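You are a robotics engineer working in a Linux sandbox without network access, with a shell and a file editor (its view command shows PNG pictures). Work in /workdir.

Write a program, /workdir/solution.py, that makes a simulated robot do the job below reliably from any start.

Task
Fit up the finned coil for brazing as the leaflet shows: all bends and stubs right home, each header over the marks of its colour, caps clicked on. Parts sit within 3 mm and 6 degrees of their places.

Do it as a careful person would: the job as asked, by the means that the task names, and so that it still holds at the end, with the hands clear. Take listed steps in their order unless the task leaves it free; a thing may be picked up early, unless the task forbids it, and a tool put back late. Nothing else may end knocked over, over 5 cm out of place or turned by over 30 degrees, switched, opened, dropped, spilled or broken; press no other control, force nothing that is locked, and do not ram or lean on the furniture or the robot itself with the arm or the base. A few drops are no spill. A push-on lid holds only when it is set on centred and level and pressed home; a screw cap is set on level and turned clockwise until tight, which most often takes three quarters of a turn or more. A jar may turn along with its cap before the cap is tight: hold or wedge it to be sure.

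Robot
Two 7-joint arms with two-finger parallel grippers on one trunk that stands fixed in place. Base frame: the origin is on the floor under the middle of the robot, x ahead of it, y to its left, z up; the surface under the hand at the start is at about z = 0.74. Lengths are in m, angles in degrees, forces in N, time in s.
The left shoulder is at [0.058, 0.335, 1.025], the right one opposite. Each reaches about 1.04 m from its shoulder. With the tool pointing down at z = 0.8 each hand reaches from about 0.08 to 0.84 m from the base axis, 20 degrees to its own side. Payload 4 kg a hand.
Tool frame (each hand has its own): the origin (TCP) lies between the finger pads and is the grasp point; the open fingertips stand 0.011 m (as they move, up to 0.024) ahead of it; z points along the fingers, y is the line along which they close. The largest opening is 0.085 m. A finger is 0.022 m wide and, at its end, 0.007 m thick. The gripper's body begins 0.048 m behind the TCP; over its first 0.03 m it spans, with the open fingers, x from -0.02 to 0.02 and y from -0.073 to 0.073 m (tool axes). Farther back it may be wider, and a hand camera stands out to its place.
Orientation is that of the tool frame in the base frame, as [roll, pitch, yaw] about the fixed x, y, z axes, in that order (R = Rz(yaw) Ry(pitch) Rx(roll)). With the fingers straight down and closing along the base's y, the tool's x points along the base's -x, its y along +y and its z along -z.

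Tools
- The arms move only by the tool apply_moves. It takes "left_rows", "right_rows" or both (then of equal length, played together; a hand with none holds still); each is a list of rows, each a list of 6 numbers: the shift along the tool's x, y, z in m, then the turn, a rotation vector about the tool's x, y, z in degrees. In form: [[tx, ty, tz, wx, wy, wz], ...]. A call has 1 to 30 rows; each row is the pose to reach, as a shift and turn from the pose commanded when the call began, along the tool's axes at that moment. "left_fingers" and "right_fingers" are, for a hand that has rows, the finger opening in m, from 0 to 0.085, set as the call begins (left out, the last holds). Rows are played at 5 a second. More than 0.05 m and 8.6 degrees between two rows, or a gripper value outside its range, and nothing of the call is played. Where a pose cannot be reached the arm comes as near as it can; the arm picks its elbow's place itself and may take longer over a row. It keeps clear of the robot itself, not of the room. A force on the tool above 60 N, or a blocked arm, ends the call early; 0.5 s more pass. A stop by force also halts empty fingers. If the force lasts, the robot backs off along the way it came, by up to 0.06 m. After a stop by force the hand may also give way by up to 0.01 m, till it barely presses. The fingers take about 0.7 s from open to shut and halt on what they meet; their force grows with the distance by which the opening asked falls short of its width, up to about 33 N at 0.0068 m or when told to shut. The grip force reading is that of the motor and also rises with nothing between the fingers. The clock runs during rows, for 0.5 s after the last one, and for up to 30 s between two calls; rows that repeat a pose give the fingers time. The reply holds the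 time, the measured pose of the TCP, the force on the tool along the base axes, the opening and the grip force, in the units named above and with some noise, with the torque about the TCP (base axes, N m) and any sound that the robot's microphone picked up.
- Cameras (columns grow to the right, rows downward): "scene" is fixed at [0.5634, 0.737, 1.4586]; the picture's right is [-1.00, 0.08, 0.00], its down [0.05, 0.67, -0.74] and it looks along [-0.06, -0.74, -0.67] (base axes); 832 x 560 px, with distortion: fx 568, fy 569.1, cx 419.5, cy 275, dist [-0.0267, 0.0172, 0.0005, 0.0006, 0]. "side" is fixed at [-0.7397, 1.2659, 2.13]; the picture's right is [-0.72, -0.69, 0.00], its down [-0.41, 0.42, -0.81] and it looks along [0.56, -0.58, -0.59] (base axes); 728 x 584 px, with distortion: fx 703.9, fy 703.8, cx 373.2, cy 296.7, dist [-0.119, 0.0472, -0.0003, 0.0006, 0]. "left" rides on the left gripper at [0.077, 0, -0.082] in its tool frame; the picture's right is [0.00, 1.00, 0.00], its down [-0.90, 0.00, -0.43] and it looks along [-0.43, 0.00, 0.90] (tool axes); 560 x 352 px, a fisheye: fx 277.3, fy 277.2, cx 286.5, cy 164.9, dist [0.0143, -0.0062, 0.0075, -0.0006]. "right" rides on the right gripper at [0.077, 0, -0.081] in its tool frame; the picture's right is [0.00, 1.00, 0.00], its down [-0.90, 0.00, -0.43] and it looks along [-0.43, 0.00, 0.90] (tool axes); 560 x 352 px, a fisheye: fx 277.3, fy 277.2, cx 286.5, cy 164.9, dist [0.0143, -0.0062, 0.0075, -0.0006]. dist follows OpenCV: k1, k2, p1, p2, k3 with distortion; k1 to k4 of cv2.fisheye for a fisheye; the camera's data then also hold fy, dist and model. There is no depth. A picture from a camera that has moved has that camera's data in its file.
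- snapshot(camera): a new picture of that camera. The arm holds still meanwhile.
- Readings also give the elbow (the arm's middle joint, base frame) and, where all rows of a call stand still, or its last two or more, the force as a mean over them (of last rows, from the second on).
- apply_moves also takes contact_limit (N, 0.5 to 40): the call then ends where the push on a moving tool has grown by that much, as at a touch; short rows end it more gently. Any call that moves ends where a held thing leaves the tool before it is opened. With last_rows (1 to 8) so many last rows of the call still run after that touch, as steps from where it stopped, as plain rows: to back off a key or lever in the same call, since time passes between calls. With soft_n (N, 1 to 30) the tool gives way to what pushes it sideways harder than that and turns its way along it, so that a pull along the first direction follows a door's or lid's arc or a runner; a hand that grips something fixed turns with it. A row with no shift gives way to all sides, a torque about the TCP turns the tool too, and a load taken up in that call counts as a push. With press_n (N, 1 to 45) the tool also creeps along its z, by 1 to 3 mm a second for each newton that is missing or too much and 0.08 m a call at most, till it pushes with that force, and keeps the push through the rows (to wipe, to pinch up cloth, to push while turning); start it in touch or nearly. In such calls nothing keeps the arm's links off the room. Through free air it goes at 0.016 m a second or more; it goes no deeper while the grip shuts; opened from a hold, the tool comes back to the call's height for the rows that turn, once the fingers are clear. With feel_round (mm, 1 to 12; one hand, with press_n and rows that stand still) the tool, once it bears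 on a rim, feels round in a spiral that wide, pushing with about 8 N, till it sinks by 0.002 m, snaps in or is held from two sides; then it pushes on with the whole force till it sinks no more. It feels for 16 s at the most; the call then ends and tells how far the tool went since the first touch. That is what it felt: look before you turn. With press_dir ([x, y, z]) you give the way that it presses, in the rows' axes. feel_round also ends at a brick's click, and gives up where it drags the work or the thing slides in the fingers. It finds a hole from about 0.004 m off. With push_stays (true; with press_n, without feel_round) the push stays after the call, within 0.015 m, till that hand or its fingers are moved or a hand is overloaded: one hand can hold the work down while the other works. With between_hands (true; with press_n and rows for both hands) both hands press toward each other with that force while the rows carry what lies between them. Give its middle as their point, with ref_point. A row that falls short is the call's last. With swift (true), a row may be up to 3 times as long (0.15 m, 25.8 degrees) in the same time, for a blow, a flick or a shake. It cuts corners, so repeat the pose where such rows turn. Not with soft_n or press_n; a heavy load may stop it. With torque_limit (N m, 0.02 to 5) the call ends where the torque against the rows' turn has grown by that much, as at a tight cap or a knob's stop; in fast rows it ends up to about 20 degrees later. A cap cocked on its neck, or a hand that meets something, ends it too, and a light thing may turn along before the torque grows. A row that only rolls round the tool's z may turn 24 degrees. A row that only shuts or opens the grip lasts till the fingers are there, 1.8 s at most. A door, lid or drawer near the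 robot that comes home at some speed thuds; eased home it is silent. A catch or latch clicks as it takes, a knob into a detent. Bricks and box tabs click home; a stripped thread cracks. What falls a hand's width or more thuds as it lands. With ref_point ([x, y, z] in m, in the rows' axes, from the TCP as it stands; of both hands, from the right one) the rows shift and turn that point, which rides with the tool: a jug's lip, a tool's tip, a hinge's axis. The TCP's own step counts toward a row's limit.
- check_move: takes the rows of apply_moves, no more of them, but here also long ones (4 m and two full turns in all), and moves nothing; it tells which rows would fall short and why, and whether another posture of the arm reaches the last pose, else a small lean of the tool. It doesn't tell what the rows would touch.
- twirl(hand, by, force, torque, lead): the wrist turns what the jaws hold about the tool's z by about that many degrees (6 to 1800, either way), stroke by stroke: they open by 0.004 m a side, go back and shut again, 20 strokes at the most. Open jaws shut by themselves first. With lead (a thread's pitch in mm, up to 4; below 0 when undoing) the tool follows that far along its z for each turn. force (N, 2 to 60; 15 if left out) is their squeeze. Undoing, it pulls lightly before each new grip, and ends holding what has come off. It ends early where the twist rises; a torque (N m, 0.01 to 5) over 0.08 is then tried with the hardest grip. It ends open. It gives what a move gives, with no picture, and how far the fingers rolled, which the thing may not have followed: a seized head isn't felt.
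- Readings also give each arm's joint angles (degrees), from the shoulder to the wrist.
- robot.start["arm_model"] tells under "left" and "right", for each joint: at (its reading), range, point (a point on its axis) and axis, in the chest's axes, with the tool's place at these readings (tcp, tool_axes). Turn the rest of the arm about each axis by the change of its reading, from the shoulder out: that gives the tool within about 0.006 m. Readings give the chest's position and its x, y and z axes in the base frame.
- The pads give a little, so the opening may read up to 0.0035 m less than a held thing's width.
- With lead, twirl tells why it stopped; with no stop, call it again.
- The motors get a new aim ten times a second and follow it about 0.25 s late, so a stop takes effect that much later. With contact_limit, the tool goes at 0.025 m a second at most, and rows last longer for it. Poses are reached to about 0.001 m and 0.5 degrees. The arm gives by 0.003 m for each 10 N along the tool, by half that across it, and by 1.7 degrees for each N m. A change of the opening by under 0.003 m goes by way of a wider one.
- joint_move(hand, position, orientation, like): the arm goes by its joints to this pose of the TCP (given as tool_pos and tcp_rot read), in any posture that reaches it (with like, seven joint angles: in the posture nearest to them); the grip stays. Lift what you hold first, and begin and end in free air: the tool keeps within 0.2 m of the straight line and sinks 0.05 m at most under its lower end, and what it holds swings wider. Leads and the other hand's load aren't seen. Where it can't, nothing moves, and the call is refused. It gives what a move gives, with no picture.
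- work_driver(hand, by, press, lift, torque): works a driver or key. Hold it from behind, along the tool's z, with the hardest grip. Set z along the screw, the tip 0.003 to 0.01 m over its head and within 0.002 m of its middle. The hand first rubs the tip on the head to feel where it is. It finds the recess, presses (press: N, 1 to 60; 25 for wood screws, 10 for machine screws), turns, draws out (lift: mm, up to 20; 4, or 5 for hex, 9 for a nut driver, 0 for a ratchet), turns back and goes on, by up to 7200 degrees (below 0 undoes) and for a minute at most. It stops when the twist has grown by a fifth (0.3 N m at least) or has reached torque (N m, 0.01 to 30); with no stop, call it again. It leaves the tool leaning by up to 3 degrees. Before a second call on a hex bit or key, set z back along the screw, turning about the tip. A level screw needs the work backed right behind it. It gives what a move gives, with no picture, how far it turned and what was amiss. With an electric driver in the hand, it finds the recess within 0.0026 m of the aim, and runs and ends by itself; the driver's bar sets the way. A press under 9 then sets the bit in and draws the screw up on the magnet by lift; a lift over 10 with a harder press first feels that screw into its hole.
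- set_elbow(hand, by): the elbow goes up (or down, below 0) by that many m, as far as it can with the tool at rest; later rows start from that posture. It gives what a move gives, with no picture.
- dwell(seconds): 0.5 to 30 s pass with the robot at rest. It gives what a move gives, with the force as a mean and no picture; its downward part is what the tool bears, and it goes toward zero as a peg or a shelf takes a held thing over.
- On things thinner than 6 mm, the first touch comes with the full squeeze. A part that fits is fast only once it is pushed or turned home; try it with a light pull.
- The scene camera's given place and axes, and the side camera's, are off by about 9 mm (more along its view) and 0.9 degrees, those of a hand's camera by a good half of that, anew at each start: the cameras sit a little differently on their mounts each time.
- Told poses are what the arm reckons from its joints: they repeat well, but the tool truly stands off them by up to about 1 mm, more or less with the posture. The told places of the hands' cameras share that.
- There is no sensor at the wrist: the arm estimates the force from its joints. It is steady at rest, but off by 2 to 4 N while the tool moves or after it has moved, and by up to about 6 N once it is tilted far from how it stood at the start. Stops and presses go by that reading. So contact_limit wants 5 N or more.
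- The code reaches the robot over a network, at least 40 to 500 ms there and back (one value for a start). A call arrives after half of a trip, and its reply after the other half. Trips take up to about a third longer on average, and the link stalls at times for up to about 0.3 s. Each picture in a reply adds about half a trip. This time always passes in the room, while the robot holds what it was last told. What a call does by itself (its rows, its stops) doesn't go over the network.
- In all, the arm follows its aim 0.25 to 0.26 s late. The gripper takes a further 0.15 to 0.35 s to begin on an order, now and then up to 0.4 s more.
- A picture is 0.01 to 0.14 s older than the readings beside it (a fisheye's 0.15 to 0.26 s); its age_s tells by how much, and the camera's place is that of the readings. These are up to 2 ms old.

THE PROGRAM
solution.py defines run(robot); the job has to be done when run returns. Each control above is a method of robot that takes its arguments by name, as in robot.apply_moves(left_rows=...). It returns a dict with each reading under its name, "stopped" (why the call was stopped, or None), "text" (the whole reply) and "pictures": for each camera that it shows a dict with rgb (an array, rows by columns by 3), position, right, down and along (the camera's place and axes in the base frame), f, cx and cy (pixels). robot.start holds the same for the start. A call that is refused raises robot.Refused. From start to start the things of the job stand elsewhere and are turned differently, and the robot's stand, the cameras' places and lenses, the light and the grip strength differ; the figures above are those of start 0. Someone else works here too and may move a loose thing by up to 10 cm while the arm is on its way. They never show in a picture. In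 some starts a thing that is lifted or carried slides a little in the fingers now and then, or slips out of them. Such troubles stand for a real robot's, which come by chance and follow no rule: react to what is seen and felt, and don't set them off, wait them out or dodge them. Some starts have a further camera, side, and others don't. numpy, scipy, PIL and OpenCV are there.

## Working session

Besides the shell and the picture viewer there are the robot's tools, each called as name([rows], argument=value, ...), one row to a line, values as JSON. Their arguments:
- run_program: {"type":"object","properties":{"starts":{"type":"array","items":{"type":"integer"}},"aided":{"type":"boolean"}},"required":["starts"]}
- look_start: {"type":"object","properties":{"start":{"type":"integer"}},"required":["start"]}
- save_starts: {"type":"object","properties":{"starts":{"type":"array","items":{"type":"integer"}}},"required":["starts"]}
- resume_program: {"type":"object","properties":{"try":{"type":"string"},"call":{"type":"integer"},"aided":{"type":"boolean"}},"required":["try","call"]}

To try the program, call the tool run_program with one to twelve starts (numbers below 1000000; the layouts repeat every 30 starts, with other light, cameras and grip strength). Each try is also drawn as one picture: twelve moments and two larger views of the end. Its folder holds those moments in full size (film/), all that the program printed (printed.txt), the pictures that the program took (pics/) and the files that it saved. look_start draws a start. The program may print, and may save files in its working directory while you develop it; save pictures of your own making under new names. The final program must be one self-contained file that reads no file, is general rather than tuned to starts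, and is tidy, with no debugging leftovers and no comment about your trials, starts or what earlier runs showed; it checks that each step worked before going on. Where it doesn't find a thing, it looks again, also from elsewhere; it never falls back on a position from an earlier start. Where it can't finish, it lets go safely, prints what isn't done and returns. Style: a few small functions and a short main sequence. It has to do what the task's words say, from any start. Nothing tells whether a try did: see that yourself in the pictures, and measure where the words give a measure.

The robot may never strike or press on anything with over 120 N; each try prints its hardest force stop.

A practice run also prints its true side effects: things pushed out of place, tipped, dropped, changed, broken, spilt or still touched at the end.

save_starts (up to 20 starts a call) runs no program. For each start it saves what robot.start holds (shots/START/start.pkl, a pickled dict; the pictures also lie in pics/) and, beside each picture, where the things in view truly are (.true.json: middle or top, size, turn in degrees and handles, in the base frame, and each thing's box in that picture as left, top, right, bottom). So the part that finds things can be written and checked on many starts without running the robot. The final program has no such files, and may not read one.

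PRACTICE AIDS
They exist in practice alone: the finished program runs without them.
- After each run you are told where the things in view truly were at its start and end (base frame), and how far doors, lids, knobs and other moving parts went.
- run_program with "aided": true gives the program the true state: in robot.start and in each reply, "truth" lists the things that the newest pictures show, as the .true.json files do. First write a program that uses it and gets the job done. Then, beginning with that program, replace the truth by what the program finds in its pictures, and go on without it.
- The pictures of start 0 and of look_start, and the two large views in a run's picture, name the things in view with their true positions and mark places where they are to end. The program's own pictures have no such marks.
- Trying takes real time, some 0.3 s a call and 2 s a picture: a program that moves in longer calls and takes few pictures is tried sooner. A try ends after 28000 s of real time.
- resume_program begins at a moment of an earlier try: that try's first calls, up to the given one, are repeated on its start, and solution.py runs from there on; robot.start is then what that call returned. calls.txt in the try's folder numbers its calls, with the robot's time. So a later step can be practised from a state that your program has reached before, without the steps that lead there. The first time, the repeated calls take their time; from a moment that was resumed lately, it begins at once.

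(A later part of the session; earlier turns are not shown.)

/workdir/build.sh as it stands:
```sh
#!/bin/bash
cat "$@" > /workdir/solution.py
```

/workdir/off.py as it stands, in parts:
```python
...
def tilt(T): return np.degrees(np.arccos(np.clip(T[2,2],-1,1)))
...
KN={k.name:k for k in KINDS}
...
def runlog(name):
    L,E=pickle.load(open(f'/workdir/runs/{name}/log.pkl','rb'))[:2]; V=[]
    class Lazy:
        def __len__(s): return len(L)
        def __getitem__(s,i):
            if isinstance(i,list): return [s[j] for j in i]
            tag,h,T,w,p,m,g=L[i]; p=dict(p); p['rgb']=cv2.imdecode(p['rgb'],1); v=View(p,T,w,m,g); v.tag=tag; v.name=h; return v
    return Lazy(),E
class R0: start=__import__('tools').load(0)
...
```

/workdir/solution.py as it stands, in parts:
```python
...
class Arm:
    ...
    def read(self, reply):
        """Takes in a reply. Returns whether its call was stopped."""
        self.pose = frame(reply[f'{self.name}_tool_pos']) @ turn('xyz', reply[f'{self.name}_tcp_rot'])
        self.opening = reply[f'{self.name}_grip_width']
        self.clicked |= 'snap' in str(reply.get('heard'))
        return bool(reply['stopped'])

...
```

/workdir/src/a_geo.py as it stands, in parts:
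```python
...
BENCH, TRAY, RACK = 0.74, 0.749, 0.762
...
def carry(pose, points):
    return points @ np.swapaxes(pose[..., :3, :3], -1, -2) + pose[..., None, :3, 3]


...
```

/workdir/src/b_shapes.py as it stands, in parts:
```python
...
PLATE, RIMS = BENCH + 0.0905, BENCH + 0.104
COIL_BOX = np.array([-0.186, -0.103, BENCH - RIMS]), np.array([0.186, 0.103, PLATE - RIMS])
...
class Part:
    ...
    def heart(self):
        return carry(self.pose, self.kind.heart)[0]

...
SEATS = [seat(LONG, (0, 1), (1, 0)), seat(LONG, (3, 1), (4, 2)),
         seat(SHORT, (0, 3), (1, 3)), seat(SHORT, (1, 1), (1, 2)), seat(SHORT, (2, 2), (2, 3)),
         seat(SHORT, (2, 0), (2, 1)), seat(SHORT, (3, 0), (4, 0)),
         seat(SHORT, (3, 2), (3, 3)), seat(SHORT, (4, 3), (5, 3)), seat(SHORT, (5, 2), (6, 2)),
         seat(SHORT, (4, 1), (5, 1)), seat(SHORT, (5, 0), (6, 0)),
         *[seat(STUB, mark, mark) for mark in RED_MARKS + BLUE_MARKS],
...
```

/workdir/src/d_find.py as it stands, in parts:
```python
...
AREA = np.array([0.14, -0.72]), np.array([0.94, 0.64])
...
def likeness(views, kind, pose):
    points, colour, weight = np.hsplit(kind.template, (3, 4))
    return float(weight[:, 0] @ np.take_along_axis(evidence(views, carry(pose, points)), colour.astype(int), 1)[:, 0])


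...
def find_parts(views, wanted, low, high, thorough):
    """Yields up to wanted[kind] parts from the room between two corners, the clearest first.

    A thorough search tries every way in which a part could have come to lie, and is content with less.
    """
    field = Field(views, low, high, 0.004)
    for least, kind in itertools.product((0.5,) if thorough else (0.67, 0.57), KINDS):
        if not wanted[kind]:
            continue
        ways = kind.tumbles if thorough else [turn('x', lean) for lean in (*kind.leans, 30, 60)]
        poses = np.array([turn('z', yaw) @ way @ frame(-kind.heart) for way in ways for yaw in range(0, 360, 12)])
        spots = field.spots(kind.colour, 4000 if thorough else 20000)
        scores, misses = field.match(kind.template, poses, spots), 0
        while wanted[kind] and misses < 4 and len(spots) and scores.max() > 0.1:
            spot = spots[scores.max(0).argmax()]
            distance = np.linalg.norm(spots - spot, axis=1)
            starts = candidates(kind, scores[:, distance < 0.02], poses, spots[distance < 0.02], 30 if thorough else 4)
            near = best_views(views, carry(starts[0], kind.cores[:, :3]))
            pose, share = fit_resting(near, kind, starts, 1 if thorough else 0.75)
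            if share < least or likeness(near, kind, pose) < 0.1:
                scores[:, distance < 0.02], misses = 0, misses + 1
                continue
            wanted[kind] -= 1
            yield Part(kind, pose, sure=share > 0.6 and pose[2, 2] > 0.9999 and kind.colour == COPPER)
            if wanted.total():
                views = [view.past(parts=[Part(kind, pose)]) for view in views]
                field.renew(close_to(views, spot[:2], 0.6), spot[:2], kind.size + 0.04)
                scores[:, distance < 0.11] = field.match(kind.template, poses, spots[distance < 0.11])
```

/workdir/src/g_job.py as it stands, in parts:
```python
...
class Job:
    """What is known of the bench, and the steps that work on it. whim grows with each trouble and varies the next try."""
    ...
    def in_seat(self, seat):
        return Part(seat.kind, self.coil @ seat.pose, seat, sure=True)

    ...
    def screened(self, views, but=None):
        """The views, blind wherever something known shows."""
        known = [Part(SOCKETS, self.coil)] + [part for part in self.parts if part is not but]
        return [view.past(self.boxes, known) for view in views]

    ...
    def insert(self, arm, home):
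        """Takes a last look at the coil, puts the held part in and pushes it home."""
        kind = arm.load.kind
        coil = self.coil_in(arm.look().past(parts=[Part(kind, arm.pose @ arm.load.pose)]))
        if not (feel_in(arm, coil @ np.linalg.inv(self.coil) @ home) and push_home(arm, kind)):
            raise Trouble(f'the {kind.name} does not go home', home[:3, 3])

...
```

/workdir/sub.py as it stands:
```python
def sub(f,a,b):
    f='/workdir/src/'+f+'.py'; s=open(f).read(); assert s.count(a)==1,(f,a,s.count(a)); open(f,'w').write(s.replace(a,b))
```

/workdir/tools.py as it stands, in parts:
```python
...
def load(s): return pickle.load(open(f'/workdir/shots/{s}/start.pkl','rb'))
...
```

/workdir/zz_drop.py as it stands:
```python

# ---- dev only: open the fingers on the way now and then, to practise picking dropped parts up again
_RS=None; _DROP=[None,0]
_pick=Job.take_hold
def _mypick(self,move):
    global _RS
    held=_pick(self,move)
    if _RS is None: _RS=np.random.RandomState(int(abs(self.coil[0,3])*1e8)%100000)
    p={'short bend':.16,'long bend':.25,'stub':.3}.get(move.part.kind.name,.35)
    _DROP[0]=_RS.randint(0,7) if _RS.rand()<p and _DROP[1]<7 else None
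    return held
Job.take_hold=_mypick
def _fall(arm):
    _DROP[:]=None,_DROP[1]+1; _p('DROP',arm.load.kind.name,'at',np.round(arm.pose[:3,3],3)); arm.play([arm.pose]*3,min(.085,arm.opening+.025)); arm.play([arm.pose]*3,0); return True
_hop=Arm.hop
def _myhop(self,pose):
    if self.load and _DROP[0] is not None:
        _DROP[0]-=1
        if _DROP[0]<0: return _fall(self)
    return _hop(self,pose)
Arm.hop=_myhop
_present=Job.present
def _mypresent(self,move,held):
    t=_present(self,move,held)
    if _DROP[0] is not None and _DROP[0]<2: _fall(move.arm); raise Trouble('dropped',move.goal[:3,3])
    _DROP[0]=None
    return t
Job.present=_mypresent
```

View /workdir/start0/pics/000_scene.png

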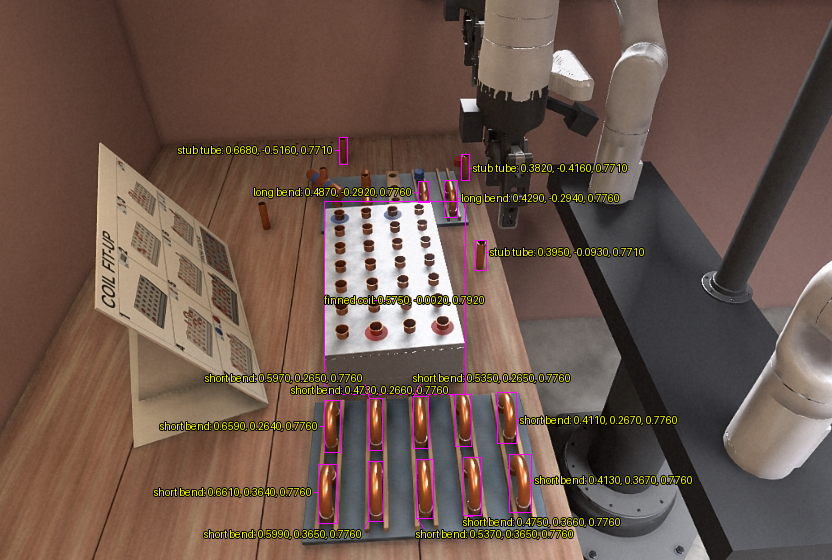

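```bash
cd /workdir && python3 - <<'EOF'
from sub import sub
sub('g_job',"except (Trouble, robot.Refused) as trouble:","except (Trouble, ValueError, robot.Refused) as trouble:")
EOF
./build.sh src/*.py zz_drop.py && python3 -m py_compile solution.py && cp -r src old/src_0910
```

```text
(no output)
```

run_program(starts=[93,94,95,101])

```text
start 93: the program ran to its end; ended at 1809 s after 1189 calls; force stops 0; side effects: none; picture: runs/029_start93/film.png
truly, at the start (base frame, m): finned coil middle [0.516, 0.001, 0.792], turned -90.0 degrees; short bend middle [0.353, 0.37, 0.776], turned -92.0 degrees; short bend middle [0.35, 0.27, 0.776], turned -92.0 degrees; short bend middle [0.415, 0.368, 0.776], turned -92.0 degrees; short bend middle [0.412, 0.268, 0.776], turned -92.0 degrees; short bend middle [0.477, 0.366, 0.776], turned -92.0 degrees; short bend middle [0.474, 0.266, 0.776], turned -92.0 degrees; short bend middle [0.539, 0.364, 0.776], turned -92.0 degrees; short bend middle [0.536, 0.264, 0.776], turned -92.0 degrees; short bend middle [0.601, 0.362, 0.776], turned -92.0 degrees; short bend middle [0.598, 0.262, 0.776], turned -92.0 degrees; long bend middle [0.374, -0.29, 0.776], turned -90.0 degrees; long bend middle [0.432, -0.29, 0.776], turned -90.0 degrees; stub tube middle [0.606, -0.206, 0.774], turned 15.0 degrees; stub tube middle [0.702, 0.009, 0.771], turned -89.0 degrees; stub tube middle [0.474, -0.47, 0.771], turned 113.0 degrees
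truly, at the end (base frame, m): finned coil middle [0.516, 0.002, 0.792], turned -90.0 degrees; short bend middle [0.491, -0.073, 0.857], turned -90.0 degrees; short bend middle [0.442, -0.124, 0.857], turned 90.0 degrees; short bend middle [0.566, 0.002, 0.857], turned -180.0 degrees; short bend middle [0.591, -0.073, 0.857], turned 90.0 degrees; short bend middle [0.466, 0.051, 0.857], turned 0.0 degrees; short bend middle [0.566, 0.052, 0.857], turned 0.0 degrees; short bend middle [0.542, -0.123, 0.857], turned -90.0 degrees; short bend middle [0.441, -0.024, 0.857], turned 90.0 degrees; short bend middle [0.59, 0.127, 0.857], turned 90.0 degrees; short bend middle [0.515, 0.102, 0.857], turned 0.0 degrees; long bend middle [0.465, 0.126, 0.857], turned 45.0 degrees; long bend middle [0.516, -0.023, 0.857], turned 135.0 degrees; stub tube middle [0.592, -0.148, 0.861], turned 47.0 degrees; stub tube middle [0.54, 0.152, 0.861], turned -19.0 degrees; stub tube middle [0.492, -0.149, 0.861], turned 106.0 degrees
Looking again: the right arm was held up, or lost its load
All parts are home.
views 157 real 1462 cpu 101 mem 403 elbow -0.46

start 94: the program ran to its end; ended at 6307 s after 4498 calls; force stops 0; side effects: dust cap blue on the floor; picture: runs/029_start94/film.png
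truly, at the start (base frame, m): finned coil middle [0.599, -0.006, 0.792], turned -90.0 degrees; short bend middle [0.404, 0.377, 0.776], turned -92.0 degrees; short bend middle [0.4, 0.277, 0.776], turned -92.0 degrees; short bend middle [0.466, 0.375, 0.776], turned -92.0 degrees; short bend middle [0.462, 0.275, 0.776], turned -92.0 degrees; short bend middle [0.528, 0.372, 0.776], turned -92.0 degrees; short bend middle [0.524, 0.272, 0.776], turned -92.0 degrees; short bend middle [0.59, 0.369, 0.776], turned -92.0 degrees; short bend middle [0.586, 0.269, 0.776], turned -92.0 degrees; short bend middle [0.652, 0.367, 0.776], turned -92.0 degrees; short bend middle [0.647, 0.267, 0.776], turned -92.0 degrees; long bend middle [0.424, -0.29, 0.776], turned -90.0 degrees; long bend middle [0.482, -0.29, 0.776], turned -90.0 degrees; stub tube middle [0.404, -0.134, 0.771], turned -176.0 degrees; stub tube middle [0.564, -0.477, 0.771], turned -137.0 degrees; stub tube middle [0.482, -0.469, 0.771], turned -128.0 degrees
truly, at the end (base frame, m): finned coil middle [0.599, -0.006, 0.792], turned -90.0 degrees; short bend middle [0.524, -0.031, 0.857], turned 90.0 degrees; short bend middle [0.549, 0.044, 0.857], turned -180.0 degrees; short bend middle [0.649, -0.006, 0.857], turned 0.0 degrees; short bend middle [0.674, -0.081, 0.857], turned 90.0 degrees; short bend middle [0.624, -0.131, 0.857], turned -90.0 degrees; short bend middle [0.599, 0.094, 0.857], turned -180.0 degrees; short bend middle [0.649, 0.044, 0.857], turned 0.0 degrees; short bend middle [0.574, -0.081, 0.857], turned -90.0 degrees; short bend middle [0.674, 0.119, 0.857], turned -90.0 degrees; short bend middle [0.524, -0.131, 0.857], turned -90.0 degrees; long bend middle [0.599,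 -0.031, 0.857], turned 135.0 degrees; long bend middle [0.549, 0.119, 0.857], turned -135.0 degrees; stub tube middle [0.524, 0.144, 0.861], turned -172.0 degrees; stub tube middle [0.574, -0.156, 0.861], turned 149.0 degrees; stub tube middle [0.674, -0.156, 0.861], turned 107.0 degrees
Looking again: the right arm was held up, or lost its load
Looking again: the long bend does not come up
Looking again: the right arm was held up, or lost its load
Looking again: the right arm was held up, or lost its load
Looking again: dropped
Looking again: no loose blue cap is in sight
Looking again: no loose blue cap is in sight
Looking again: no loose blue cap is in sight
Looking again: the short bend slipped out
Looking again: no loose blue cap is in sight
Looking again: no loose blue cap is in sight
Looking again: a blue cap is not where it was
Looking again: the left arm was held up, or lost its load
Looking again: no loose blue cap is in sight
Looking again: no loose blue cap is in sight
Looking again: a blue cap is not where it was
Looking again: no loose blue cap is in sight
Not fitted: {'blue cap': 1}
views 634 real 5035 cpu 608 mem 576 elbow -0.47

start 95: the program ran to its end; ended at 3656 s after 2562 calls; force stops 0; side effects: none; picture: runs/029_start95/film.png
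truly, at the start (base frame, m): finned coil middle [0.511, 0.006, 0.792], turned -93.0 degrees; short bend middle [0.353, 0.375, 0.776], turned -91.0 degrees; short bend middle [0.351, 0.275, 0.776], turned -91.0 degrees; short bend middle [0.415, 0.375, 0.776], turned -91.0 degrees; short bend middle [0.413, 0.275, 0.776], turned -91.0 degrees; short bend middle [0.477, 0.374, 0.776], turned -91.0 degrees; short bend middle [0.475, 0.274, 0.776], turned -91.0 degrees; short bend middle [0.539, 0.373, 0.776], turned -91.0 degrees; short bend middle [0.537, 0.273, 0.776], turned -91.0 degrees; short bend middle [0.601, 0.372, 0.776], turned -91.0 degrees; short bend middle [0.599, 0.272, 0.776], turned -91.0 degrees; long bend middle [0.374, -0.29, 0.776], turned -90.0 degrees; long bend middle [0.432, -0.29, 0.776], turned -90.0 degrees; stub tube middle [0.657, -0.153, 0.771], turned -179.0 degrees; stub tube middle [0.694, -0.342, 0.771], turned 96.0 degrees; stub tube middle [0.752, -0.177, 0.771], turned 160.0 degrees
truly, at the end (base frame, m): finned coil middle [0.511, 0.006, 0.792], turned -93.0 degrees; short bend middle [0.482, -0.067, 0.857], turned 87.0 degrees; short bend middle [0.43, -0.115, 0.857], turned 87.0 degrees; short bend middle [0.53, -0.12, 0.857], turned 87.0 degrees; short bend middle [0.435, -0.015, 0.857], turned 87.0 degrees; short bend middle [0.463, 0.058, 0.857], turned -3.0 degrees; short bend middle [0.563, 0.054, 0.857], turned -3.0 degrees; short bend middle [0.561, 0.004, 0.857], turned -3.0 degrees; short bend middle [0.582, -0.072, 0.857], turned -93.0 degrees; short bend middle [0.516, 0.106, 0.857], turned -3.0 degrees; short bend middle [0.592, 0.127, 0.857], turned -93.0 degrees; long bend middle [0.51, -0.019, 0.857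], turned 132.0 degrees; long bend middle [0.467, 0.133, 0.857], turned -138.0 degrees; stub tube middle [0.579, -0.147, 0.861], turned -132.0 degrees; stub tube middle [0.443, 0.159, 0.861], turned 132.0 degrees; stub tube middle [0.543, 0.155, 0.861], turned -109.0 degrees
Looking again: the left arm was held up, or lost its load
Looking again: the right arm was held up, or lost its load
Looking again: the right arm was held up, or lost its load
Looking again: the right arm was held up, or lost its load
Looking again: the right arm was held up, or lost its load
Looking again: the red cap slipped out
All parts are home.
views 357 real 2820 cpu 295 mem 482 elbow -0.47

start 101: the program ran to its end; ended at 3407 s after 2196 calls; force stops 0; side effects: none; picture: runs/029_start101/film.png
truly, at the start (base frame, m): finned coil middle [0.546, 0.106, 0.792], turned -89.0 degrees; short bend middle [0.374, 0.47, 0.776], turned -90.0 degrees; short bend middle [0.374, 0.37, 0.776], turned -90.0 degrees; short bend middle [0.436, 0.47, 0.776], turned -90.0 degrees; short bend middle [0.436, 0.37, 0.776], turned -90.0 degrees; short bend middle [0.498, 0.47, 0.776], turned -90.0 degrees; short bend middle [0.498, 0.37, 0.776], turned -90.0 degrees; short bend middle [0.56, 0.47, 0.776], turned -90.0 degrees; short bend middle [0.56, 0.37, 0.776], turned -90.0 degrees; short bend middle [0.622, 0.47, 0.776], turned -90.0 degrees; short bend middle [0.622, 0.37, 0.776], turned -90.0 degrees; long bend middle [0.365, -0.193, 0.776], turned -89.0 degrees; long bend middle [0.423, -0.191, 0.776], turned -89.0 degrees; stub tube middle [0.725, 0.162, 0.771], turned 90.0 degrees; stub tube middle [0.333, 0.029, 0.771], turned -61.0 degrees; stub tube middle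 [0.329, -0.366, 0.771], turned 175.0 degrees
truly, at the end (base frame, m): finned coil middle [0.546, 0.106, 0.792], turned -89.0 degrees; short bend middle [0.473, -0.021, 0.857], turned -89.0 degrees; short bend middle [0.573, -0.018, 0.857], turned 91.0 degrees; short bend middle [0.622, 0.033, 0.857], turned -89.0 degrees; short bend middle [0.618, 0.233, 0.857], turned 91.0 degrees; short bend middle [0.543, 0.206, 0.857], turned 1.0 degrees; short bend middle [0.596, 0.107, 0.857], turned 1.0 degrees; short bend middle [0.495, 0.155, 0.857], turned -179.0 degrees; short bend middle [0.522, 0.031, 0.857], turned -89.0 degrees; short bend middle [0.471, 0.079, 0.857], turned 91.0 degrees; short bend middle [0.594, 0.157, 0.857], turned 1.0 degrees; long bend middle [0.546, 0.081, 0.857], turned -44.0 degrees; long bend middle [0.493, 0.23, 0.857], turned 46.0 degrees; stub tube middle [0.567, 0.257, 0.861], turned 71.0 degrees; stub tube middle [0.624, -0.042, 0.861], turned 39.0 degrees; stub tube middle [0.524, -0.044, 0.861], turned -142.0 degrees
Looking again: the left arm was held up, or lost its load
Looking again: the left arm was held up, or lost its load
Looking again: the right arm was held up, or lost its load
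Looking again: the right arm was held up, or lost its load
Looking again: the right arm was held up, or lost its load
All parts are home.
views 303 real 2552 cpu 215 mem 451 elbow -0.40
```

```bash
cd /workdir && grep -v "home_share\|find_work\|leave coil\|insert coil\|push_home\|release/grip" runs/029_start94/dev.txt | sed -n '/^seat 19/,$p' | cut -c1-210 | head -90; grep "DROP\|TROUBLE\|direct False" runs/029_start9[35]/dev.txt runs/029_start101/dev.txt | cut -c14-170
```

```text
seat 19 blue cap right cost 17.6 direct True from [ 0.4816 -0.3928  0.7602] lean 0 tool lean 0/0 w 0.022 home z 0.9606 real 1854
   take_hold blue cap v212 share 0.78 d [-0.4  0.7  0.1 -0.  -0.   0. ] gap 0.8
      2326.2 take_hold/grip [ 0.481  -0.3923  0.7886] F [-1.0, 0.3, -1.1] w 0.0225  
DROP blue cap at [ 0.595 -0.289  0.897]
      2333.3 present/travel [ 0.5948 -0.289   0.8964] F [-0.3, -0.1, 0.2] w 0.0471  thud
TROUBLE the right arm was held up, or lost its load [ 0.5948 -0.289   0.8964] after v 212
SURVEY v213-241 filled 19 loose 1 real 2058 [('blue cap', [0.567, -0.382, 0.76], 90)]
   inspect blue cap v242-246 lean 90 90 gap 0.9
seat 19 blue cap right cost 39.0 direct False from [ 0.5664 -0.3818  0.7596] lean 90 tool lean 0/0 w 0.024 home z 0.7687 real 2101
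   take_hold blue cap v247 share 0.79 d [-0.5  0.  -0.   0.  -0.   0.3] gap 0.6
      2663.7 take_hold/grip [ 0.5782 -0.3788  0.7764] F [-2.7, -0.8, -2.2] w 0.0213  
DROP blue cap at [0.407 0.069 0.823]
      2680.9  [0.4064 0.0685 0.8229] F [-2.2, -0.4, -0.9] w 0.0459  thud, thud
TROUBLE dropped [0.41266385 0.07943736 0.75116855] after v 247
SURVEY v248-276 filled 19 loose 0 real 2294 []
TROUBLE no loose blue cap is in sight [0.69711816 0.08883781] after v 276
SURVEY v277-305 filled 19 loose 0 real 2485 []
TROUBLE no loose blue cap is in sight [ 0.51033916 -0.19983217] after v 305
SURVEY v306-333 filled 19 loose 0 real 2656 []
TROUBLE no loose blue cap is in sight [ 0.66026776 -0.03501728] after v 333
SURVEY v334-362 filled 19 loose 1 real 2838 [('blue cap', [0.691, -0.17, 0.828], 90)]
   inspect blue cap v363-367 lean 90 94 gap 7.9
seat 19 short bend FITTED right cost 9.3 direct False from [ 0.6736 -0.0815  0.83  ] lean 0 tool lean 15/15 w 0.016 home z 0.8029 real 2896
   take_hold short bend v368 share 0.83 d [ 0.6 -0.  -0.   0.   0.  -0.2] gap 0.7
      3768.2 take_hold/grip [ 0.6738 -0.0874  0.8922] F [-0.6, -0.6, -0.9] w 0.0156  
TROUBLE the short bend slipped out [0.41246573 0.12486616 0.80218079] after v 368
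SURVEY v369-397 filled 18 loose 1 real 3123 [('short bend', [0.414, 0.116, 0.74], 0)]
seat 8 short bend right cost 9.2 direct True from [0.4142 0.1156 0.7405] lean 0 tool lean 0/0 w 0.016 home z 0.8827 real 3123
   take_hold short bend v398 share 0.91 d [-0.8 -0.3 -0.   0.   0.  -0.3] gap 1.0
      4043.5 take_hold/grip [0.4128 0.115  0.7933] F [0.3, -1.6, -2.4] w 0.0153  
   lower insert 14.2 off [0.6 0. ]
   lower insert 14.3 off [0.2 0.3]
   lower insert 14.3 off [0.5 0. ]
   lower insert 0.6 off [1.3 0.2]
   left short bend v400 share 0.77 d [-0.3  0.1 -0.2 -0.1  0.3 -0.2] gap 0.4
TROUBLE no loose blue cap is in sight [ 0.62212704 -0.1553294 ] after v 400
SURVEY v401-429 filled 19 loose 0 real 3389 []
TROUBLE no loose blue cap is in sight [ 0.60967013 -0.10385224] after v 429
SURVEY v430-458 filled 19 loose 1 real 3593 [('blue cap', [0.567, -0.161, 0.824], 5)]
seat 19 blue header FITTED right cost 8.7 direct False from [ 0.6238 -0.1565  0.878 ] lean 0 tool lean 0/0 w 0.028 home z 0.7882 real 3600
   take_hold blue header v459 share 0.75 d [ 2.1  0.6  0.1 -0.   0.1 -0.1] gap 2.3
      4629.2 take_hold/grip [ 0.6126 -0.1548  0.927 ] F [0.2, -1.5, -1.1] w 0.0279  
   lower set_down 0.0 off [ 0.3 -0.3]
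seat 17 stub FITTED right cost 8.8 direct False from [ 0.5738 -0.1565  0.83  ] lean 0 tool lean 15/15 w 0.016 home z 0.7881 real 3637
   take_hold stub v460 share 0.49 d [ 1.2 -1.5 -0.1  0.1  0.1 -0. ] gap 2.1
      4663.6 take_hold/grip [ 0.5796 -0.1581  0.8776] F [0.9, 1.0, -1.6] w 0.0156  
   lower set_down -0.4 off [-0.3 -0.3]
TROUBLE a blue cap is not where it was [ 0.56709548 -0.16007096  0.83157531] after v 465
SURVEY v466-494 filled 17 loose 2 real 3884 [('blue header', [0.409, -0.074, 0.741], 0), ('stub', [0.409, 0.105, 0.738], 0)]
seat 14 stub right cost 8.6 direct True from [0.4093 0.1048 0.7378] lean 0 tool lean 0/0 w 0.016 home z 0.8877 real 3885
   take_hold stub v495 share 0.77 d [-1.4 -0.6 -0.   0.2  0.   0. ] gap 1.5
      5006.0 take_hold/grip [0.4082 0.1042 0.7957] F [0.7, 0.1, -0.9] w 0.0156  
   lower insert -2.5 off [-0.7  0.3]
   left stub v497 share 0.75 d [ 0.1  0.  -3.  -0.1  0.2 -0. ] gap 3.0
seat 17 blue header left cost 12.7 direct True from [ 0.4087 -0.0743  0.7409] lean 0 tool lean 30/30 w 0.028 home z 0.9213 real 3939
   take_hold blue header v498 share 0.74 d [-0.4  0.2  0.3 -0.   0.1  0.2] gap 0.6
      5065.7 take_hold/grip [ 0.4013 -0.0743  0.7848] F [0.0, -1.9, 0.4] w 0.0279  
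DROP blue header at [ 0.401 -0.074  0.955]
      5070.5 present/travel [ 0.4011 -0.074   0.9553] F [0.4, -1.2, -0.5] w 0.0528  thud
TROUBLE the left arm was held up, or lost its load [ 0.4011 -0.0741  0.9552] after v 498
SURVEY v499-527 filled 18 loose 1 real 4173 [('blue header', [0.437, -0.059, 0.758], 99)]
   inspect blue header v528-532 lean 99 99 gap 0.6
seat 17 blue header right cost 38.4 direct False from [ 0.4371 -0.0591  0.7579] lean 99 tool lean 54/45 w 0.016 home z 0.8182 real 4230
   take_hold blue header v533 share 0.66 d [-0.8  0.5  0.4  0.2  0.1  0.4] gap 1.4
      5398.4 take_hold/grip [0.4078 0.0158 0.7636] F [1.7, -0.4, -2.5] w 0.0159  
   lower set_down 1.3 off [-0.6 -0. ]
   inspect blue header v534-538 lean 0 0 gap 2.3
seat 17 blue header right cost 13.1 direct True from [ 0.4103 -0.0456  0.7398] lean 0 tool lean 0/0 w 0.028 home z 0.9232 real 4308
   take_hold blue header v539 share 0.67 d [-0.1  0.9  0.1  0.  -0.3  0.2] gap 1.1
      5474.1 take_hold/grip [ 0.4096 -0.0446  0.7849] F [0.9, -1.9, -2.7] w 0.0276  
   lower insert -0.3 off [0.8 0. ]
   left blue header v541 share 0.71 d [ 0.2 -0.4 -0.1  0.5  0.5 -0.4] gap 1.2
TROUBLE no loose blue cap is in sight [0.72759236 0.07949543] after v 541
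SURVEY v542-570 filled 19 loose 0 real 4545 []
TROUBLE no loose blue cap is in sight [0.46376435 0.13339931] after v 570
SURVEY v571-599 filled 19 loose 1 real 4752 [('blue cap', [0.691, -0.151, 0.831], 91)]
TROUBLE a blue cap is not where it was [ 0.69140843 -0.15787943  0.83050369] after v 604
SURVEY v605-633 filled 19 loose 0 real 5016 []
TROUBLE no loose blue cap is in sight [ 0.50650177 -0.09906005] after v 633
t93/dev.txt:DROP blue cap at [ 0.541 -0.239  1.004]
t93/dev.txt:TROUBLE the right arm was held up, or lost its load [ 0.5406 -0.2386  1.0047] after v 95
t95/dev.txt:TROUBLE the left arm was held up, or lost its load [0.5376 0.2746 0.9634] after v 47
t95/dev.txt:DROP stub at [ 0.544 -0.137  0.972]
t95/dev.txt:TROUBLE the right arm was held up, or lost its load [ 0.5442 -0.1374  0.9717] after v 95
t95/dev.txt:seat 15 stub right cost 42.0 direct False from [ 0.546  -0.2254  0.7553] lean 90 tool lean 0/0 w 0.021 home z 0.7654 real 1152
t95/dev.txt:seat 15 stub right cost 38.0 direct False from [ 0.4223 -0.5272  0.7461] lean 90 tool lean 0/0 w 0.016 home z 0.7655 real 1228
t95/dev.txt:DROP stub at [ 0.534 -0.275  0.943]
t95/dev.txt:TROUBLE the right arm was held up, or lost its load [ 0.5341 -0.2758  0.9431] after v 145
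t95/dev.txt:seat 15 stub right cost 33.8 direct False from [ 0.4652 -0.2917  0.7696] lean 90 tool lean 0/0 w 0.016 home z 0.7655 real 1543
t95/dev.txt:DROP red cap at [ 0.419 -0.352  0.86 ]
t95/dev.txt:TROUBLE the right arm was held up, or lost its load [ 0.4188 -0.3516  0.8596] after v 205
t95/dev.txt:seat 18 red cap right cost 65.3 direct False from [ 0.4092 -0.3483  0.7584] lean 90 tool lean 0/0 w 0.023 home z 0.7727 real 2034
t95/dev.txt:DROP red cap at [ 0.469 -0.379  0.837]
t95/dev.txt:TROUBLE the right arm was held up, or lost its load [ 0.469  -0.3787  0.8368] after v 240
t95/dev.txt:seat 18 red cap right cost 89.4 direct False from [ 0.4594 -0.3717  0.7668] lean 174 tool lean 0/0 w 0.023 home z 0.7748 real 2269
t95/dev.txt:seat 18 red cap right cost 62.8 direct False from [ 0.5212 -0.5069  0.7568] lean 180 tool lean 45/45 w 0.022 home z 0.7671 real 2339
t95/dev.txt:TROUBLE the red cap slipped out [ 0.41862586 -0.51706644  0.76699054] after v 281
t95/dev.txt:seat 18 red cap right cost 38.4 direct False from [ 0.3517 -0.5179  0.7491] lean 90 tool lean 0/0 w 0.022 home z 0.7687 real 2556
t101/dev.txt:DROP short bend at [0.621 0.469 0.888]
t101/dev.txt:TROUBLE the left arm was held up, or lost its load [0.6212 0.4686 0.8872] after v 35
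t101/dev.txt:TROUBLE the left arm was held up, or lost its load [0.3862 0.0482 0.945 ] after v 92
t101/dev.txt:DROP red cap at [ 0.445 -0.191  0.985]
t101/dev.txt:TROUBLE the right arm was held up, or lost its load [ 0.4447 -0.1914  0.9848] after v 152
t101/dev.txt:seat 18 red cap right cost 32.0 direct False from [ 0.4142 -0.2552  0.7617] lean 55 tool lean 0/0 w 0.026 home z 0.7739 real 1661
t101/dev.txt:DROP blue cap at [ 0.481 -0.252  0.827]
t101/dev.txt:TROUBLE the right arm was held up, or lost its load [ 0.4809 -0.2518  0.8286] after v 201
t101/dev.txt:seat 19 blue cap right cost 69.0 direct False from [ 0.5397 -0.2518  0.7673] lean 180 tool lean 45/45 w 0.022 home z 0.7671 real 2085
t101/dev.txt:seat 19 blue cap right cost 38.1 direct False from [ 0.4814 -0.4076  0.7506] lean 90 tool lean 0/0 w 0.022 home z 0.7687 real 2156
t101/dev.txt:DROP blue cap at [ 0.531 -0.412  0.809]
t101/dev.txt:TROUBLE the right arm was held up, or lost its load [ 0.5312 -0.4124  0.809 ] after v 242
```

```bash
cd /workdir && export OMP_NUM_THREADS=1 OPENBLAS_NUM_THREADS=1 && cat > tmp/ed.py <<'EOF'
import sys; sys.path.insert(0,'/workdir')
from sub import sub
open('/workdir/src/a_geo.py','a').write('''

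def sunk_in_box(points, pose, low, high):
    """Whether any of the points lies well inside a box."""
    points = carry(np.linalg.inv(pose), points)
    return ((low + 0.005 < points) & (points < high - 0.005)).all(1).any()
''')
sub('d_find',"""            if share < least or likeness(near, kind, pose) < 0.1:
""","""            sunk = any(sunk_in_box(carry(pose, kind.skin), *box) for box in near[0].boxes)
            if sunk or share < least or likeness(near, kind, pose) < 0.1:
""")
EOF
python3 tmp/ed.py && cat > c74.py <<'EOF'
from off import *
from multiprocessing import Pool
def one(a):
    name,k=a; V,E=runlog(name); e=[e for e in E if e[0]=='survey'][k]; J=Job(R0); J.coil,J.boxes=e[2],e[3]; J.parts=[J.in_seat(SEATS[i]) for i in e[5]]
    views=V[e[1]]; wanted=collections.Counter(s.kind for s in SEATS)-collections.Counter(p.kind for p in J.parts)
    for top,th in ((PLATE,False),(RIMS+.1,True)):
        if wanted.total(): J.parts+=find_parts(J.screened(views),wanted,(*AREA[0],BENCH),(*AREA[1],top),th)
    new=[p for p in J.parts if not p.seat]
    print(name,k,len(e[4]),len(new),[(p.kind.name,np.round(p.pose[:3,3],3).tolist(),round(tilt(p.pose))) for p in new if len(new)<4 or p.heart[2]>.82],flush=True)
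S=[('029_start94',k) for k in range(4,len([e for e in runlog('029_start94')[1] if e[0]=='survey']))]+[('027_start53',1)]
Pool(2).map(one,S,1)
# all parts ever found over the coil: how deep they sink
for f in sorted(glob.glob('runs/0[12]*/log.pkl')):
    try: E=pickle.load(open(f,'rb'))[1]
    except Exception: continue
    for e in E:
        if e[0]=='survey':
            for n,P in e[4]:
                if n in KN and sunk_in_box(carry(P,KN[n].skin),e[2],*COIL_BOX): print('SUNK',f,n,P[:3,3],round(tilt(P)))
EOF
time python3 c74.py
```

```text
029_start94 4 1 1 [('blue cap', [0.567, -0.382, 0.76], 90)]
029_start94 5 0 0 []
029_start94 6 0 0 []
029_start94 7 0 0 []
029_start94 8 1 0 []
029_start94 9 1 1 [('short bend', [0.414, 0.116, 0.74], 0)]
029_start94 10 0 0 []
029_start94 11 1 0 []
029_start94 12 2 2 [('blue header', [0.409, -0.074, 0.741], 0), ('stub', [0.409, 0.105, 0.738], 0)]
029_start94 13 1 1 [('blue header', [0.437, -0.059, 0.758], 99)]
029_start94 14 0 0 []
029_start94 15 1 0 []
029_start94 16 0 0 []
027_start53 1 11 11 [('short bend', [0.539, -0.081, 0.854], 96)]Traceback (most recent call last):
  File "/workdir/c74.py", line 17, in <module>
    if e[0]=='survey':
       ^^^^^^^^^^^^^^
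ValueError: The truth value of an array with more than one element is ambiguous. Use a.any() or a.all()

real	1m32.683s
user	2m49.663s
sys	0m1.519s
```

```bash
cd /workdir && export OMP_NUM_THREADS=1 OPENBLAS_NUM_THREADS=1 && cat > c75.py <<'EOF'
from off import *
for f in sorted(glob.glob('runs/02*/log.pkl')):
    E=pickle.load(open(f,'rb'))[1]
    for e in E:
        if e[0]=='survey':
            for n,P in e[4]:
                if sunk_in_box(carry(P,KN[n].skin),e[2],*COIL_BOX): print('SUNK',f,n,P[:3,3],round(tilt(P)))
EOF
python3 c75.py; ./build.sh src/[a-y]_*.py && python3 -m py_compile solution.py && python3 -m pyflakes solution.py 2>&1 | head; python3 - <<'EOF'
import ast,re,collections
s=open('/workdir/solution.py').read(); t=ast.parse(s)
defs=[n.name for n in ast.walk(t) if isinstance(n,(ast.FunctionDef,ast.ClassDef))]
for n in t.body:
    if isinstance(n,ast.Assign):
        defs+=[x.id for tg in n.targets for x in ast.walk(tg) if isinstance(x,ast.Name)]
    if isinstance(n,(ast.Import,ast.ImportFrom)): defs+=[(a.asname or a.name).split('.')[0] for a in n.names]
print('used once:',[d for d in defs if len(re.findall(r'\b'+re.escape(d)+r'\b',s))<2])
L=s.split('\n'); print(len(L),'lines; longest',sorted(map(len,L))[-8:])
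print('longest functions',sorted([(n.end_lineno-n.lineno+1,n.name) for n in ast.walk(t) if isinstance(n,ast.FunctionDef)])[-6:])
print([l for l in L if re.search(r'truth|open\(|pickle|trial|start \d|debug',l)])
EOF
sed -n '/^# -* the job/,$p' solution.py
```

```text
SUNK runs/029_start94/log.pkl blue cap [ 0.691 -0.17   0.828] 90
SUNK runs/029_start94/log.pkl blue cap [ 0.567 -0.161  0.824] 5
SUNK runs/029_start94/log.pkl blue cap [ 0.691 -0.151  0.831] 91
python3.13: No module named pyflakes
used once: ['run']
1290 lines; longest [137, 137, 139, 139, 139, 143, 148, 153]
longest functions [(20, 'run'), (21, 'fit'), (21, 'route'), (22, 'plan_rescue'), (29, 'find_parts'), (31, 'outline')]
[]
# ---------------------------------------------------------------- the job

# Where the right hand looks from (x, y, heading); the left one mirrors it.
SURVEY = ((0.25, -0.08, -60), (0.28, -0.28, -60), (0.45, -0.30, -60), (0.50, -0.05, -20), (0.60, -0.10, -120), (0.45, -0.30, -120),
          (0.65, -0.20, -150), (0.65, -0.30, -195), (0.55, 0.0, -210), (0.60, -0.30, -245), (0.45, -0.30, -270), (0.32, -0.15, -190))
# The shifts with which a part is tried again on its seat: along the line on which the fingers close, and across it.
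PROBES = sorted(lattice(range(-1, 2), range(-3, 4), [0]) * 0.0026, key=lambda shift: np.linalg.norm(shift * (2.2, 1, 1)))
# How often the bench is looked over with the same number of parts fitted, before the job is given up.
PATIENCE = 10


def feel_in(arm, home):
    """Lowers the held part onto its seat. Returns whether it has sunk past the rims.

    A part that stops high may have missed or may have slid in the fingers, so the rims' height is then felt with the part itself.
    """
    force, closing = 6 if arm.load.kind is STUB else 10, turn('z', bearing(home[:3, 1]))[:3, :3]
    height = arm.lower(home, force)
    if height < SOCKET_DEPTH / 2 or arm.clicked:
        return True
    sunk = max(height, arm.lower(home @ frame((0, 0.008, 0)), min(force, 8))) - SOCKET_DEPTH / 2
    return any(arm.lower(frame(closing @ shift) @ home, force) < sunk or arm.clicked for shift in PROBES)


def push_home(arm, kind):
    """Pushes the gripped part right down. Returns whether that is done, which for a cap takes a click."""
    for force in (20, 32):
        arm.move(raised(arm.pose, -force / 1000), 0.002, contact_limit=force)
        if kind.colour == COPPER or arm.clicked:
            return True
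    return False


class Job:
    """What is known of the bench, and the steps that work on it. whim grows with each trouble and varies the next try."""

    def __init__(self, robot):
        self.arms = Arm(robot, 'right', -1), Arm(robot, 'left', 1)
        self.ground, self.wall, self.bare = 1.0, -0.45, np.zeros((0, 2))
        self.coil, self.boxes, self.parts, self.whim = None, [], [], 0

    @property
    def filled(self):
        return [part.seat for part in self.parts if part.seat]

    @property
    def empty(self):
        return [seat for seat in SEATS if seat not in self.filled]

    def in_seat(self, seat):
        return Part(seat.kind, self.coil @ seat.pose, seat, sure=True)

    def covered(self, part):
        return any(other.covers(part) for other in self.parts)

    def terrain(self, but=None):
        if self.coil is None:
            return Terrain(self.ground, self.wall)
        solids = [carry(part.pose, part.kind.skin) for part in self.parts if part is not but]
        return Terrain(self.ground, self.wall, [carry(self.coil, COIL_TOP), *solids])

    def screened(self, views, but=None):
        """The views, blind wherever something known shows."""
        known = [Part(SOCKETS, self.coil)] + [part for part in self.parts if part is not but]
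        return [view.past(self.boxes, known) for view in views]

    def stand_by(self):
        """Takes both arms from wherever they stand, high over the bench, to their resting places."""
        for arm in self.arms:
            arm.move(raised(arm.pose, 1.12 - arm.pose[2, 3]))
            arm.hop(arm.rest)

    def park(self, but=None):
        for arm in self.arms:
            if arm is not but and np.linalg.norm(arm.pose - arm.rest) > 0.05:
                arm.travel(arm.rest, self.terrain(), 0.085)

    def look_from(self, arm, choices):
        """Yields a view for each list of poses, from the first of them that the arm can take."""
        self.park(but=arm)
        terrain = self.terrain()
        for poses in map(np.array, choices):
            poses[:, 2, 3] += np.maximum(0, 0.03 - terrain.clearances(poses, gripper_points(0.085))[1])
            able = np.isfinite(arm.strain(poses, 3)) & (poses[:, 2, 3] < 1.1) & (terrain.leeway(poses, gripper_points(0.085)) > 0)
            for pose in poses[able]:
                if arm.route(pose, terrain, 0.085) is not None:
                    arm.travel(pose, terrain, 0.085)
                    yield arm.look()
                    break

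    def look_round(self, point):
        """Views of a point from all sides."""
        leans = sorted(itertools.product((0, -15, 15, -30, 30), repeat=2), key=np.linalg.norm)
        return list(self.look_from(self.arms[int(point[1] > 0)], [
            [frame(point) @ turn('xy', lean) @ downwards(0, 0, 0.105, heading) @ frame((0.045, 0, 0)) @ turn('y', -18) for lean in leans]
            for heading in np.arange(36, 360, 72) + self.whim * np.random.uniform(-9, 9)]))

    def survey(self, place=None):
        """Looks over the whole bench, and closely at the place, and finds everything anew."""
        views = []
        if self.coil is None:
            self.stand_by()
        for arm in self.arms:
            stops = SURVEY + np.random.uniform(-1, 1, (len(SURVEY), 3)) * (0.02, 0.02, 10) * min(self.whim, 2)
            views += self.look_from(arm, [[downwards(x, y, 1.05, heading)] for x, y, heading in stops * (1, -arm.side, -arm.side)])
        if place is not None:
            views += self.look_round(np.r_[place[:2], RIMS])
        self.find_work(views)
        self.check_seats(views)
        wanted = collections.Counter(seat.kind for seat in SEATS) - collections.Counter(part.kind for part in self.parts)
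        for top, thorough in ((PLATE, False), (RIMS + 0.1, True)):
            if wanted.total():
                self.parts += find_parts(self.screened(views), wanted, (*AREA[0], BENCH), (*AREA[1], top), thorough)
        self.map_ground(self.screened(views))

    def find_work(self, views):
        starts = [find_coil(views)]
        if self.coil is None:
            calibrate(views, starts[0])
        elif self.filled:
            starts.append(self.coil)
        fits = [fit(close_to(views, start[:2, 3], 0.3), assembly(*self.filled), start, FLAT, (8, 6, 4, 3, 3)) for start in starts]
        self.coil = max(fits, key=lambda found: found[1])[0]
        self.boxes = [(self.coil, *COIL_BOX)]
        self.boxes.append((find_leaflet([view.past(self.boxes) for view in views]), *LEAFLET_BOX))

    def coil_in(self, view):
        """The coil's pose as one close view shows it."""
        coil, share = fit([view], assembly(*self.filled), self.coil, STEADY, (8, 5, 3, 3))
        if share < 0.3:
            raise Trouble('the coil is not where it was')
        return coil

    def home_share(self, views, coil, seat):
        """The share of a part's outline that shows in the seat; none if the part stands off it."""
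        pose, others = coil @ seat.pose, assembly(*[other for other in self.filled if other is not seat])
        views = [view.past(self.boxes).among(others, coil) for view in close_to(views, pose[:2, 3], 0.3)]
        found, share = fit(views, seat.kind, pose, SEATED, (5, 3, 3))
        return share if seat.kind.gap(pose, found) < (0.004 if len(views) > 1 else 0.006) else 0

    def check_seats(self, views):
        """Keeps the fitted parts that are still home, and notes a part that has fallen into the next seat."""
        self.parts = [self.in_seat(seat) for seat in self.filled]
        for part in self.parts[::-1]:
            if not self.covered(part) and self.home_share(views, self.coil, part.seat) < 0.45:
                self.parts.remove(part)
        if self.empty and self.home_share(views, self.coil, self.empty[0]) > 0.65:
            self.parts.append(Part(self.empty[0].kind, self.coil @ self.empty[0].pose, sure=True))

    def map_ground(self, views):
        """Maps the trays, the leaflet, the wall, and spots that are sure to lie on the bench."""
        trays, leaflet = list(find_trays(views)), carry(self.boxes[1][0], LEAFLET_ROOM)
        known = np.vstack([*trays, carry(self.coil, COIL_TOP), leaflet[leaflet[:, 2] < TRAY]])[:, :2]
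        self.wall = find_wall(views, min(known[:, 1].min() - 0.02, -0.42))
        self.ground = Terrain(BENCH, self.wall, [*trays, leaflet]).heights
        self.bare = fill((known[:, 0].min() + 0.04, self.wall + 0.12), known.max(0) - 0.05, 0.01)

    def free_spots(self, part):
        """Spots of the bench, well apart, with room for the part; two in easy reach of each arm."""
        room = ndimage.distance_transform_edt(self.terrain(but=part).heights < BENCH + 0.001)[Terrain.cells(self.bare)] * Terrain.CELL
        roomy, spots = room > np.linalg.norm((part.kind.skin - part.kind.heart)[:, :2], axis=1).max() + 0.006, []
        comfort = 10 * np.minimum(room, (self.bare[:, 1] - self.wall) / 2).clip(0, 0.1) + 0.1 * self.whim * np.random.random(len(room))
        for arm in self.arms * 2:
            worth = 2 * roomy + comfort - ramp(np.linalg.norm(self.bare - arm.shoulder[:2], axis=1), 0.58, 0.72)
            spots.append(self.bare[(worth - sum(np.linalg.norm(self.bare - spot, axis=1) < 0.12 for spot in spots)).argmax()])
        return spots

    def inspect(self, part):
        """Finds a loose part anew from close by."""
        views = self.screened(self.look_round(part.heart), but=part)
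        low = np.maximum(part.heart - 0.09, (-1, -1, BENCH))
        found = list(find_parts(views, collections.Counter([part.kind]), low, part.heart + (0.09, 0.09, 0.06), True))
        if not found:
            raise Trouble(f'a {part.kind.name} is not where it was', part.heart)
        part.pose, part.sure = found[0].pose, True

    def plan_for(self, part, seat):
        """The first move of the part to the seat. One that is hard to get at, or in another's way, goes to a free spot."""
        if not part.sure:
            self.inspect(part)
        goal, terrain, spots = self.coil @ seat.pose, self.terrain(but=part), self.free_spots(part)
        if part.seat or part.kind is not seat.kind:
            return plan_rescue(self.arms, part, None, terrain, spots, self.whim)
        for stops, limit in (((), 24), (spots, 50)):
            move = plan(self.arms, part, goal, terrain, stops, self.whim)
            if move.cost < limit:
                return move
        return min(move, plan_rescue(self.arms, part, goal, terrain, spots, self.whim), key=lambda move: move.cost)

    def choose(self, seat):
        """The next move towards filling the seat. Parts astray on the coil go first; what is in a part's way is moved aside."""
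        goal, loose = self.coil @ seat.pose, [part for part in self.parts if not part.seat]
        parts = [part for part in loose if part.heart[2] > PLATE] or [part for part in loose if part.kind is seat.kind]
        if not parts:
            raise Trouble(f'no loose {seat.kind.name} is in sight', self.coil[:2, 3] + np.random.uniform(-0.22, 0.22, 2))
        first = min(parts, key=lambda part: (self.covered(part), plan(self.arms, part, goal, self.terrain(but=part)).cost))
        movable = loose + [part for part in self.parts if part.seat and part.kind.colour == COPPER and not self.covered(part)]
        distance = {part: np.linalg.norm(part.heart - first.heart) for part in movable}
        for part in sorted((p for p in movable if distance[p] < 0.1), key=lambda p: (self.covered(p), not p.covers(first), distance[p])):
            move = self.plan_for(part, seat)
            if np.isfinite(move.cost):
                return move
        raise Trouble(f'no grip leads the {first.kind.name} to its place', first.heart)

    def take_hold(self, move):
        """Grips the part where it lies. Returns it, with its pose in the tool's frame."""
        arm, part = move.arm, move.part
        self.park(but=arm)
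        closing = (move.start @ move.grasp)[:3, 1]
        back = unit(UP - closing[2] * closing)
        arm.travel(frame(HOVER * back) @ move.start @ move.grasp, self.terrain(), move.width + GAP)
        pose, share = fit(self.screened([arm.look()], but=part), part.kind, move.start, NEAR, (8, 5, 3, 3))
        if share < part.kind.least or part.kind.gap(pose, move.start) > 0.006:
            raise Trouble(f'a {part.kind.name} is not where it was', part.heart)
        pose = pose if share > 0.45 else move.start
        arm.settle(frame(0.035 * back) @ pose @ move.grasp)
        arm.move(pose @ move.grasp, 0.005, contact_limit=8)
        arm.grip(0)
        if not (move.width if move.direct else 0.016) - 0.0035 < arm.opening < move.width + 0.006:
            raise Trouble(f'the fingers missed the {part.kind.name}', part.heart)
        held = Part(part.kind, np.linalg.inv(arm.pose) @ pose)
        held.pose[1, 3], arm.source, arm.clicked = np.linalg.inv(move.grasp)[1, 3], arm.pose, False
        return held

    def present(self, move, held):
        """Lifts the held part and carries it over its goal. Returns the tool's pose at that goal."""
        arm, width, tool = move.arm, move.arm.opening, move.goal @ np.linalg.inv(held.pose)
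        if arm.move(raised(arm.pose, 0.016), 0.004, contact_limit=14):
            raise Trouble(f'the {held.kind.name} does not come up', move.part.heart)
        self.parts.remove(move.part)
        arm.load = held
        arm.travel(raised(tool, HOVER), self.terrain())
        if arm.opening < width - 0.0035:
            raise Trouble(f'the {held.kind.name} slipped out', move.goal[:3, 3])
        return tool

    def set_down(self, arm, tool):
        arm.lower(tool, 6)
        self.parts.append(Part(arm.load.kind, arm.pose @ arm.load.pose))
        arm.release()

    def put_aside(self, arm):
        """Sets the held part down on a free spot, upright if it can, or else back where it was taken from."""
        kind, terrain = arm.load.kind, self.terrain()
        stops = (np.array(kind.rests(self.free_spots(arm.load)))[:, None] @ kind.twins).reshape(-1, 4, 4)
        tools = stops @ np.linalg.inv(arm.load.pose)
        costs = tool_costs([arm], tools, arm.opening, terrain)[0] + 5 * tools[:, 2, 2] - 5 * abs(stops[:, 2, 2])
        tools = tools[np.argsort(costs)[:np.isfinite(costs).sum()]]
        tool = next((tool for tool in tools[:40] if arm.route(raised(tool, HOVER), terrain, 0) is not None), arm.source)
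        arm.travel(raised(tool, HOVER), terrain)
        self.set_down(arm, tool)

    def insert(self, arm, home):
        """Takes a last look at the coil, puts the held part in and pushes it home."""
        kind = arm.load.kind
        coil = self.coil_in(arm.look().past(parts=[Part(kind, arm.pose @ arm.load.pose)]))
        if not (feel_in(arm, coil @ np.linalg.inv(self.coil) @ home) and push_home(arm, kind)):
            raise Trouble(f'the {kind.name} does not go home', home[:3, 3])

    def leave(self, arm, seat):
        """Lets go of a fitted part and sees that it stays in its seat."""
        self.parts.append(self.in_seat(seat))
        arm.release()
        view = arm.look()
        if self.home_share([view], self.coil_in(view), seat) < seat.kind.least:
            raise Trouble(f'the {seat.kind.name} does not show in its seat', self.parts[-1].heart)

    def fill_next(self):
        """Fills the first empty seat, by way of as many moves as that takes."""
        for _ in range(8):
            seat = self.empty[0]
            move = self.choose(seat)
            held = self.take_hold(move)
            if not move.direct:
                self.set_down(move.arm, self.present(move, held))
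                continue
            if seat.kind.gap(move.goal, move.start) < 0.003:
                push_home(move.arm, seat.kind)
                self.parts.remove(move.part)
            else:
                self.insert(move.arm, self.present(move, held))
            return self.leave(move.arm, seat)
        raise Trouble(f'the {seat.kind.name} does not come to rest as it should')

    def let_go(self):
        """Empties both hands."""
        for arm in self.arms:
            if arm.load and arm.opening > 0.005:
                self.put_aside(arm)
            elif arm.shut:
                arm.release()


def run(robot):
    job, place, rounds = Job(robot), None, collections.Counter()
    while rounds[len(job.filled)] < PATIENCE:
        rounds[len(job.filled)] += 1
        try:
            job.let_go()
            job.survey(place)
            if not job.empty:
                break
            for _ in job.empty:
                job.fill_next()
            place = None
        except (Trouble, ValueError, robot.Refused) as trouble:
            print('Looking again:', trouble)
            place, job.whim = getattr(trouble, 'place', None), min(job.whim + 1, 4)
    with contextlib.suppress(Trouble, robot.Refused):
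        job.let_go()
        job.park()
    missing = collections.Counter(seat.kind.name for seat in job.empty)
    print(f'Not fitted: {dict(missing)}' if missing else 'All parts are home.')
```

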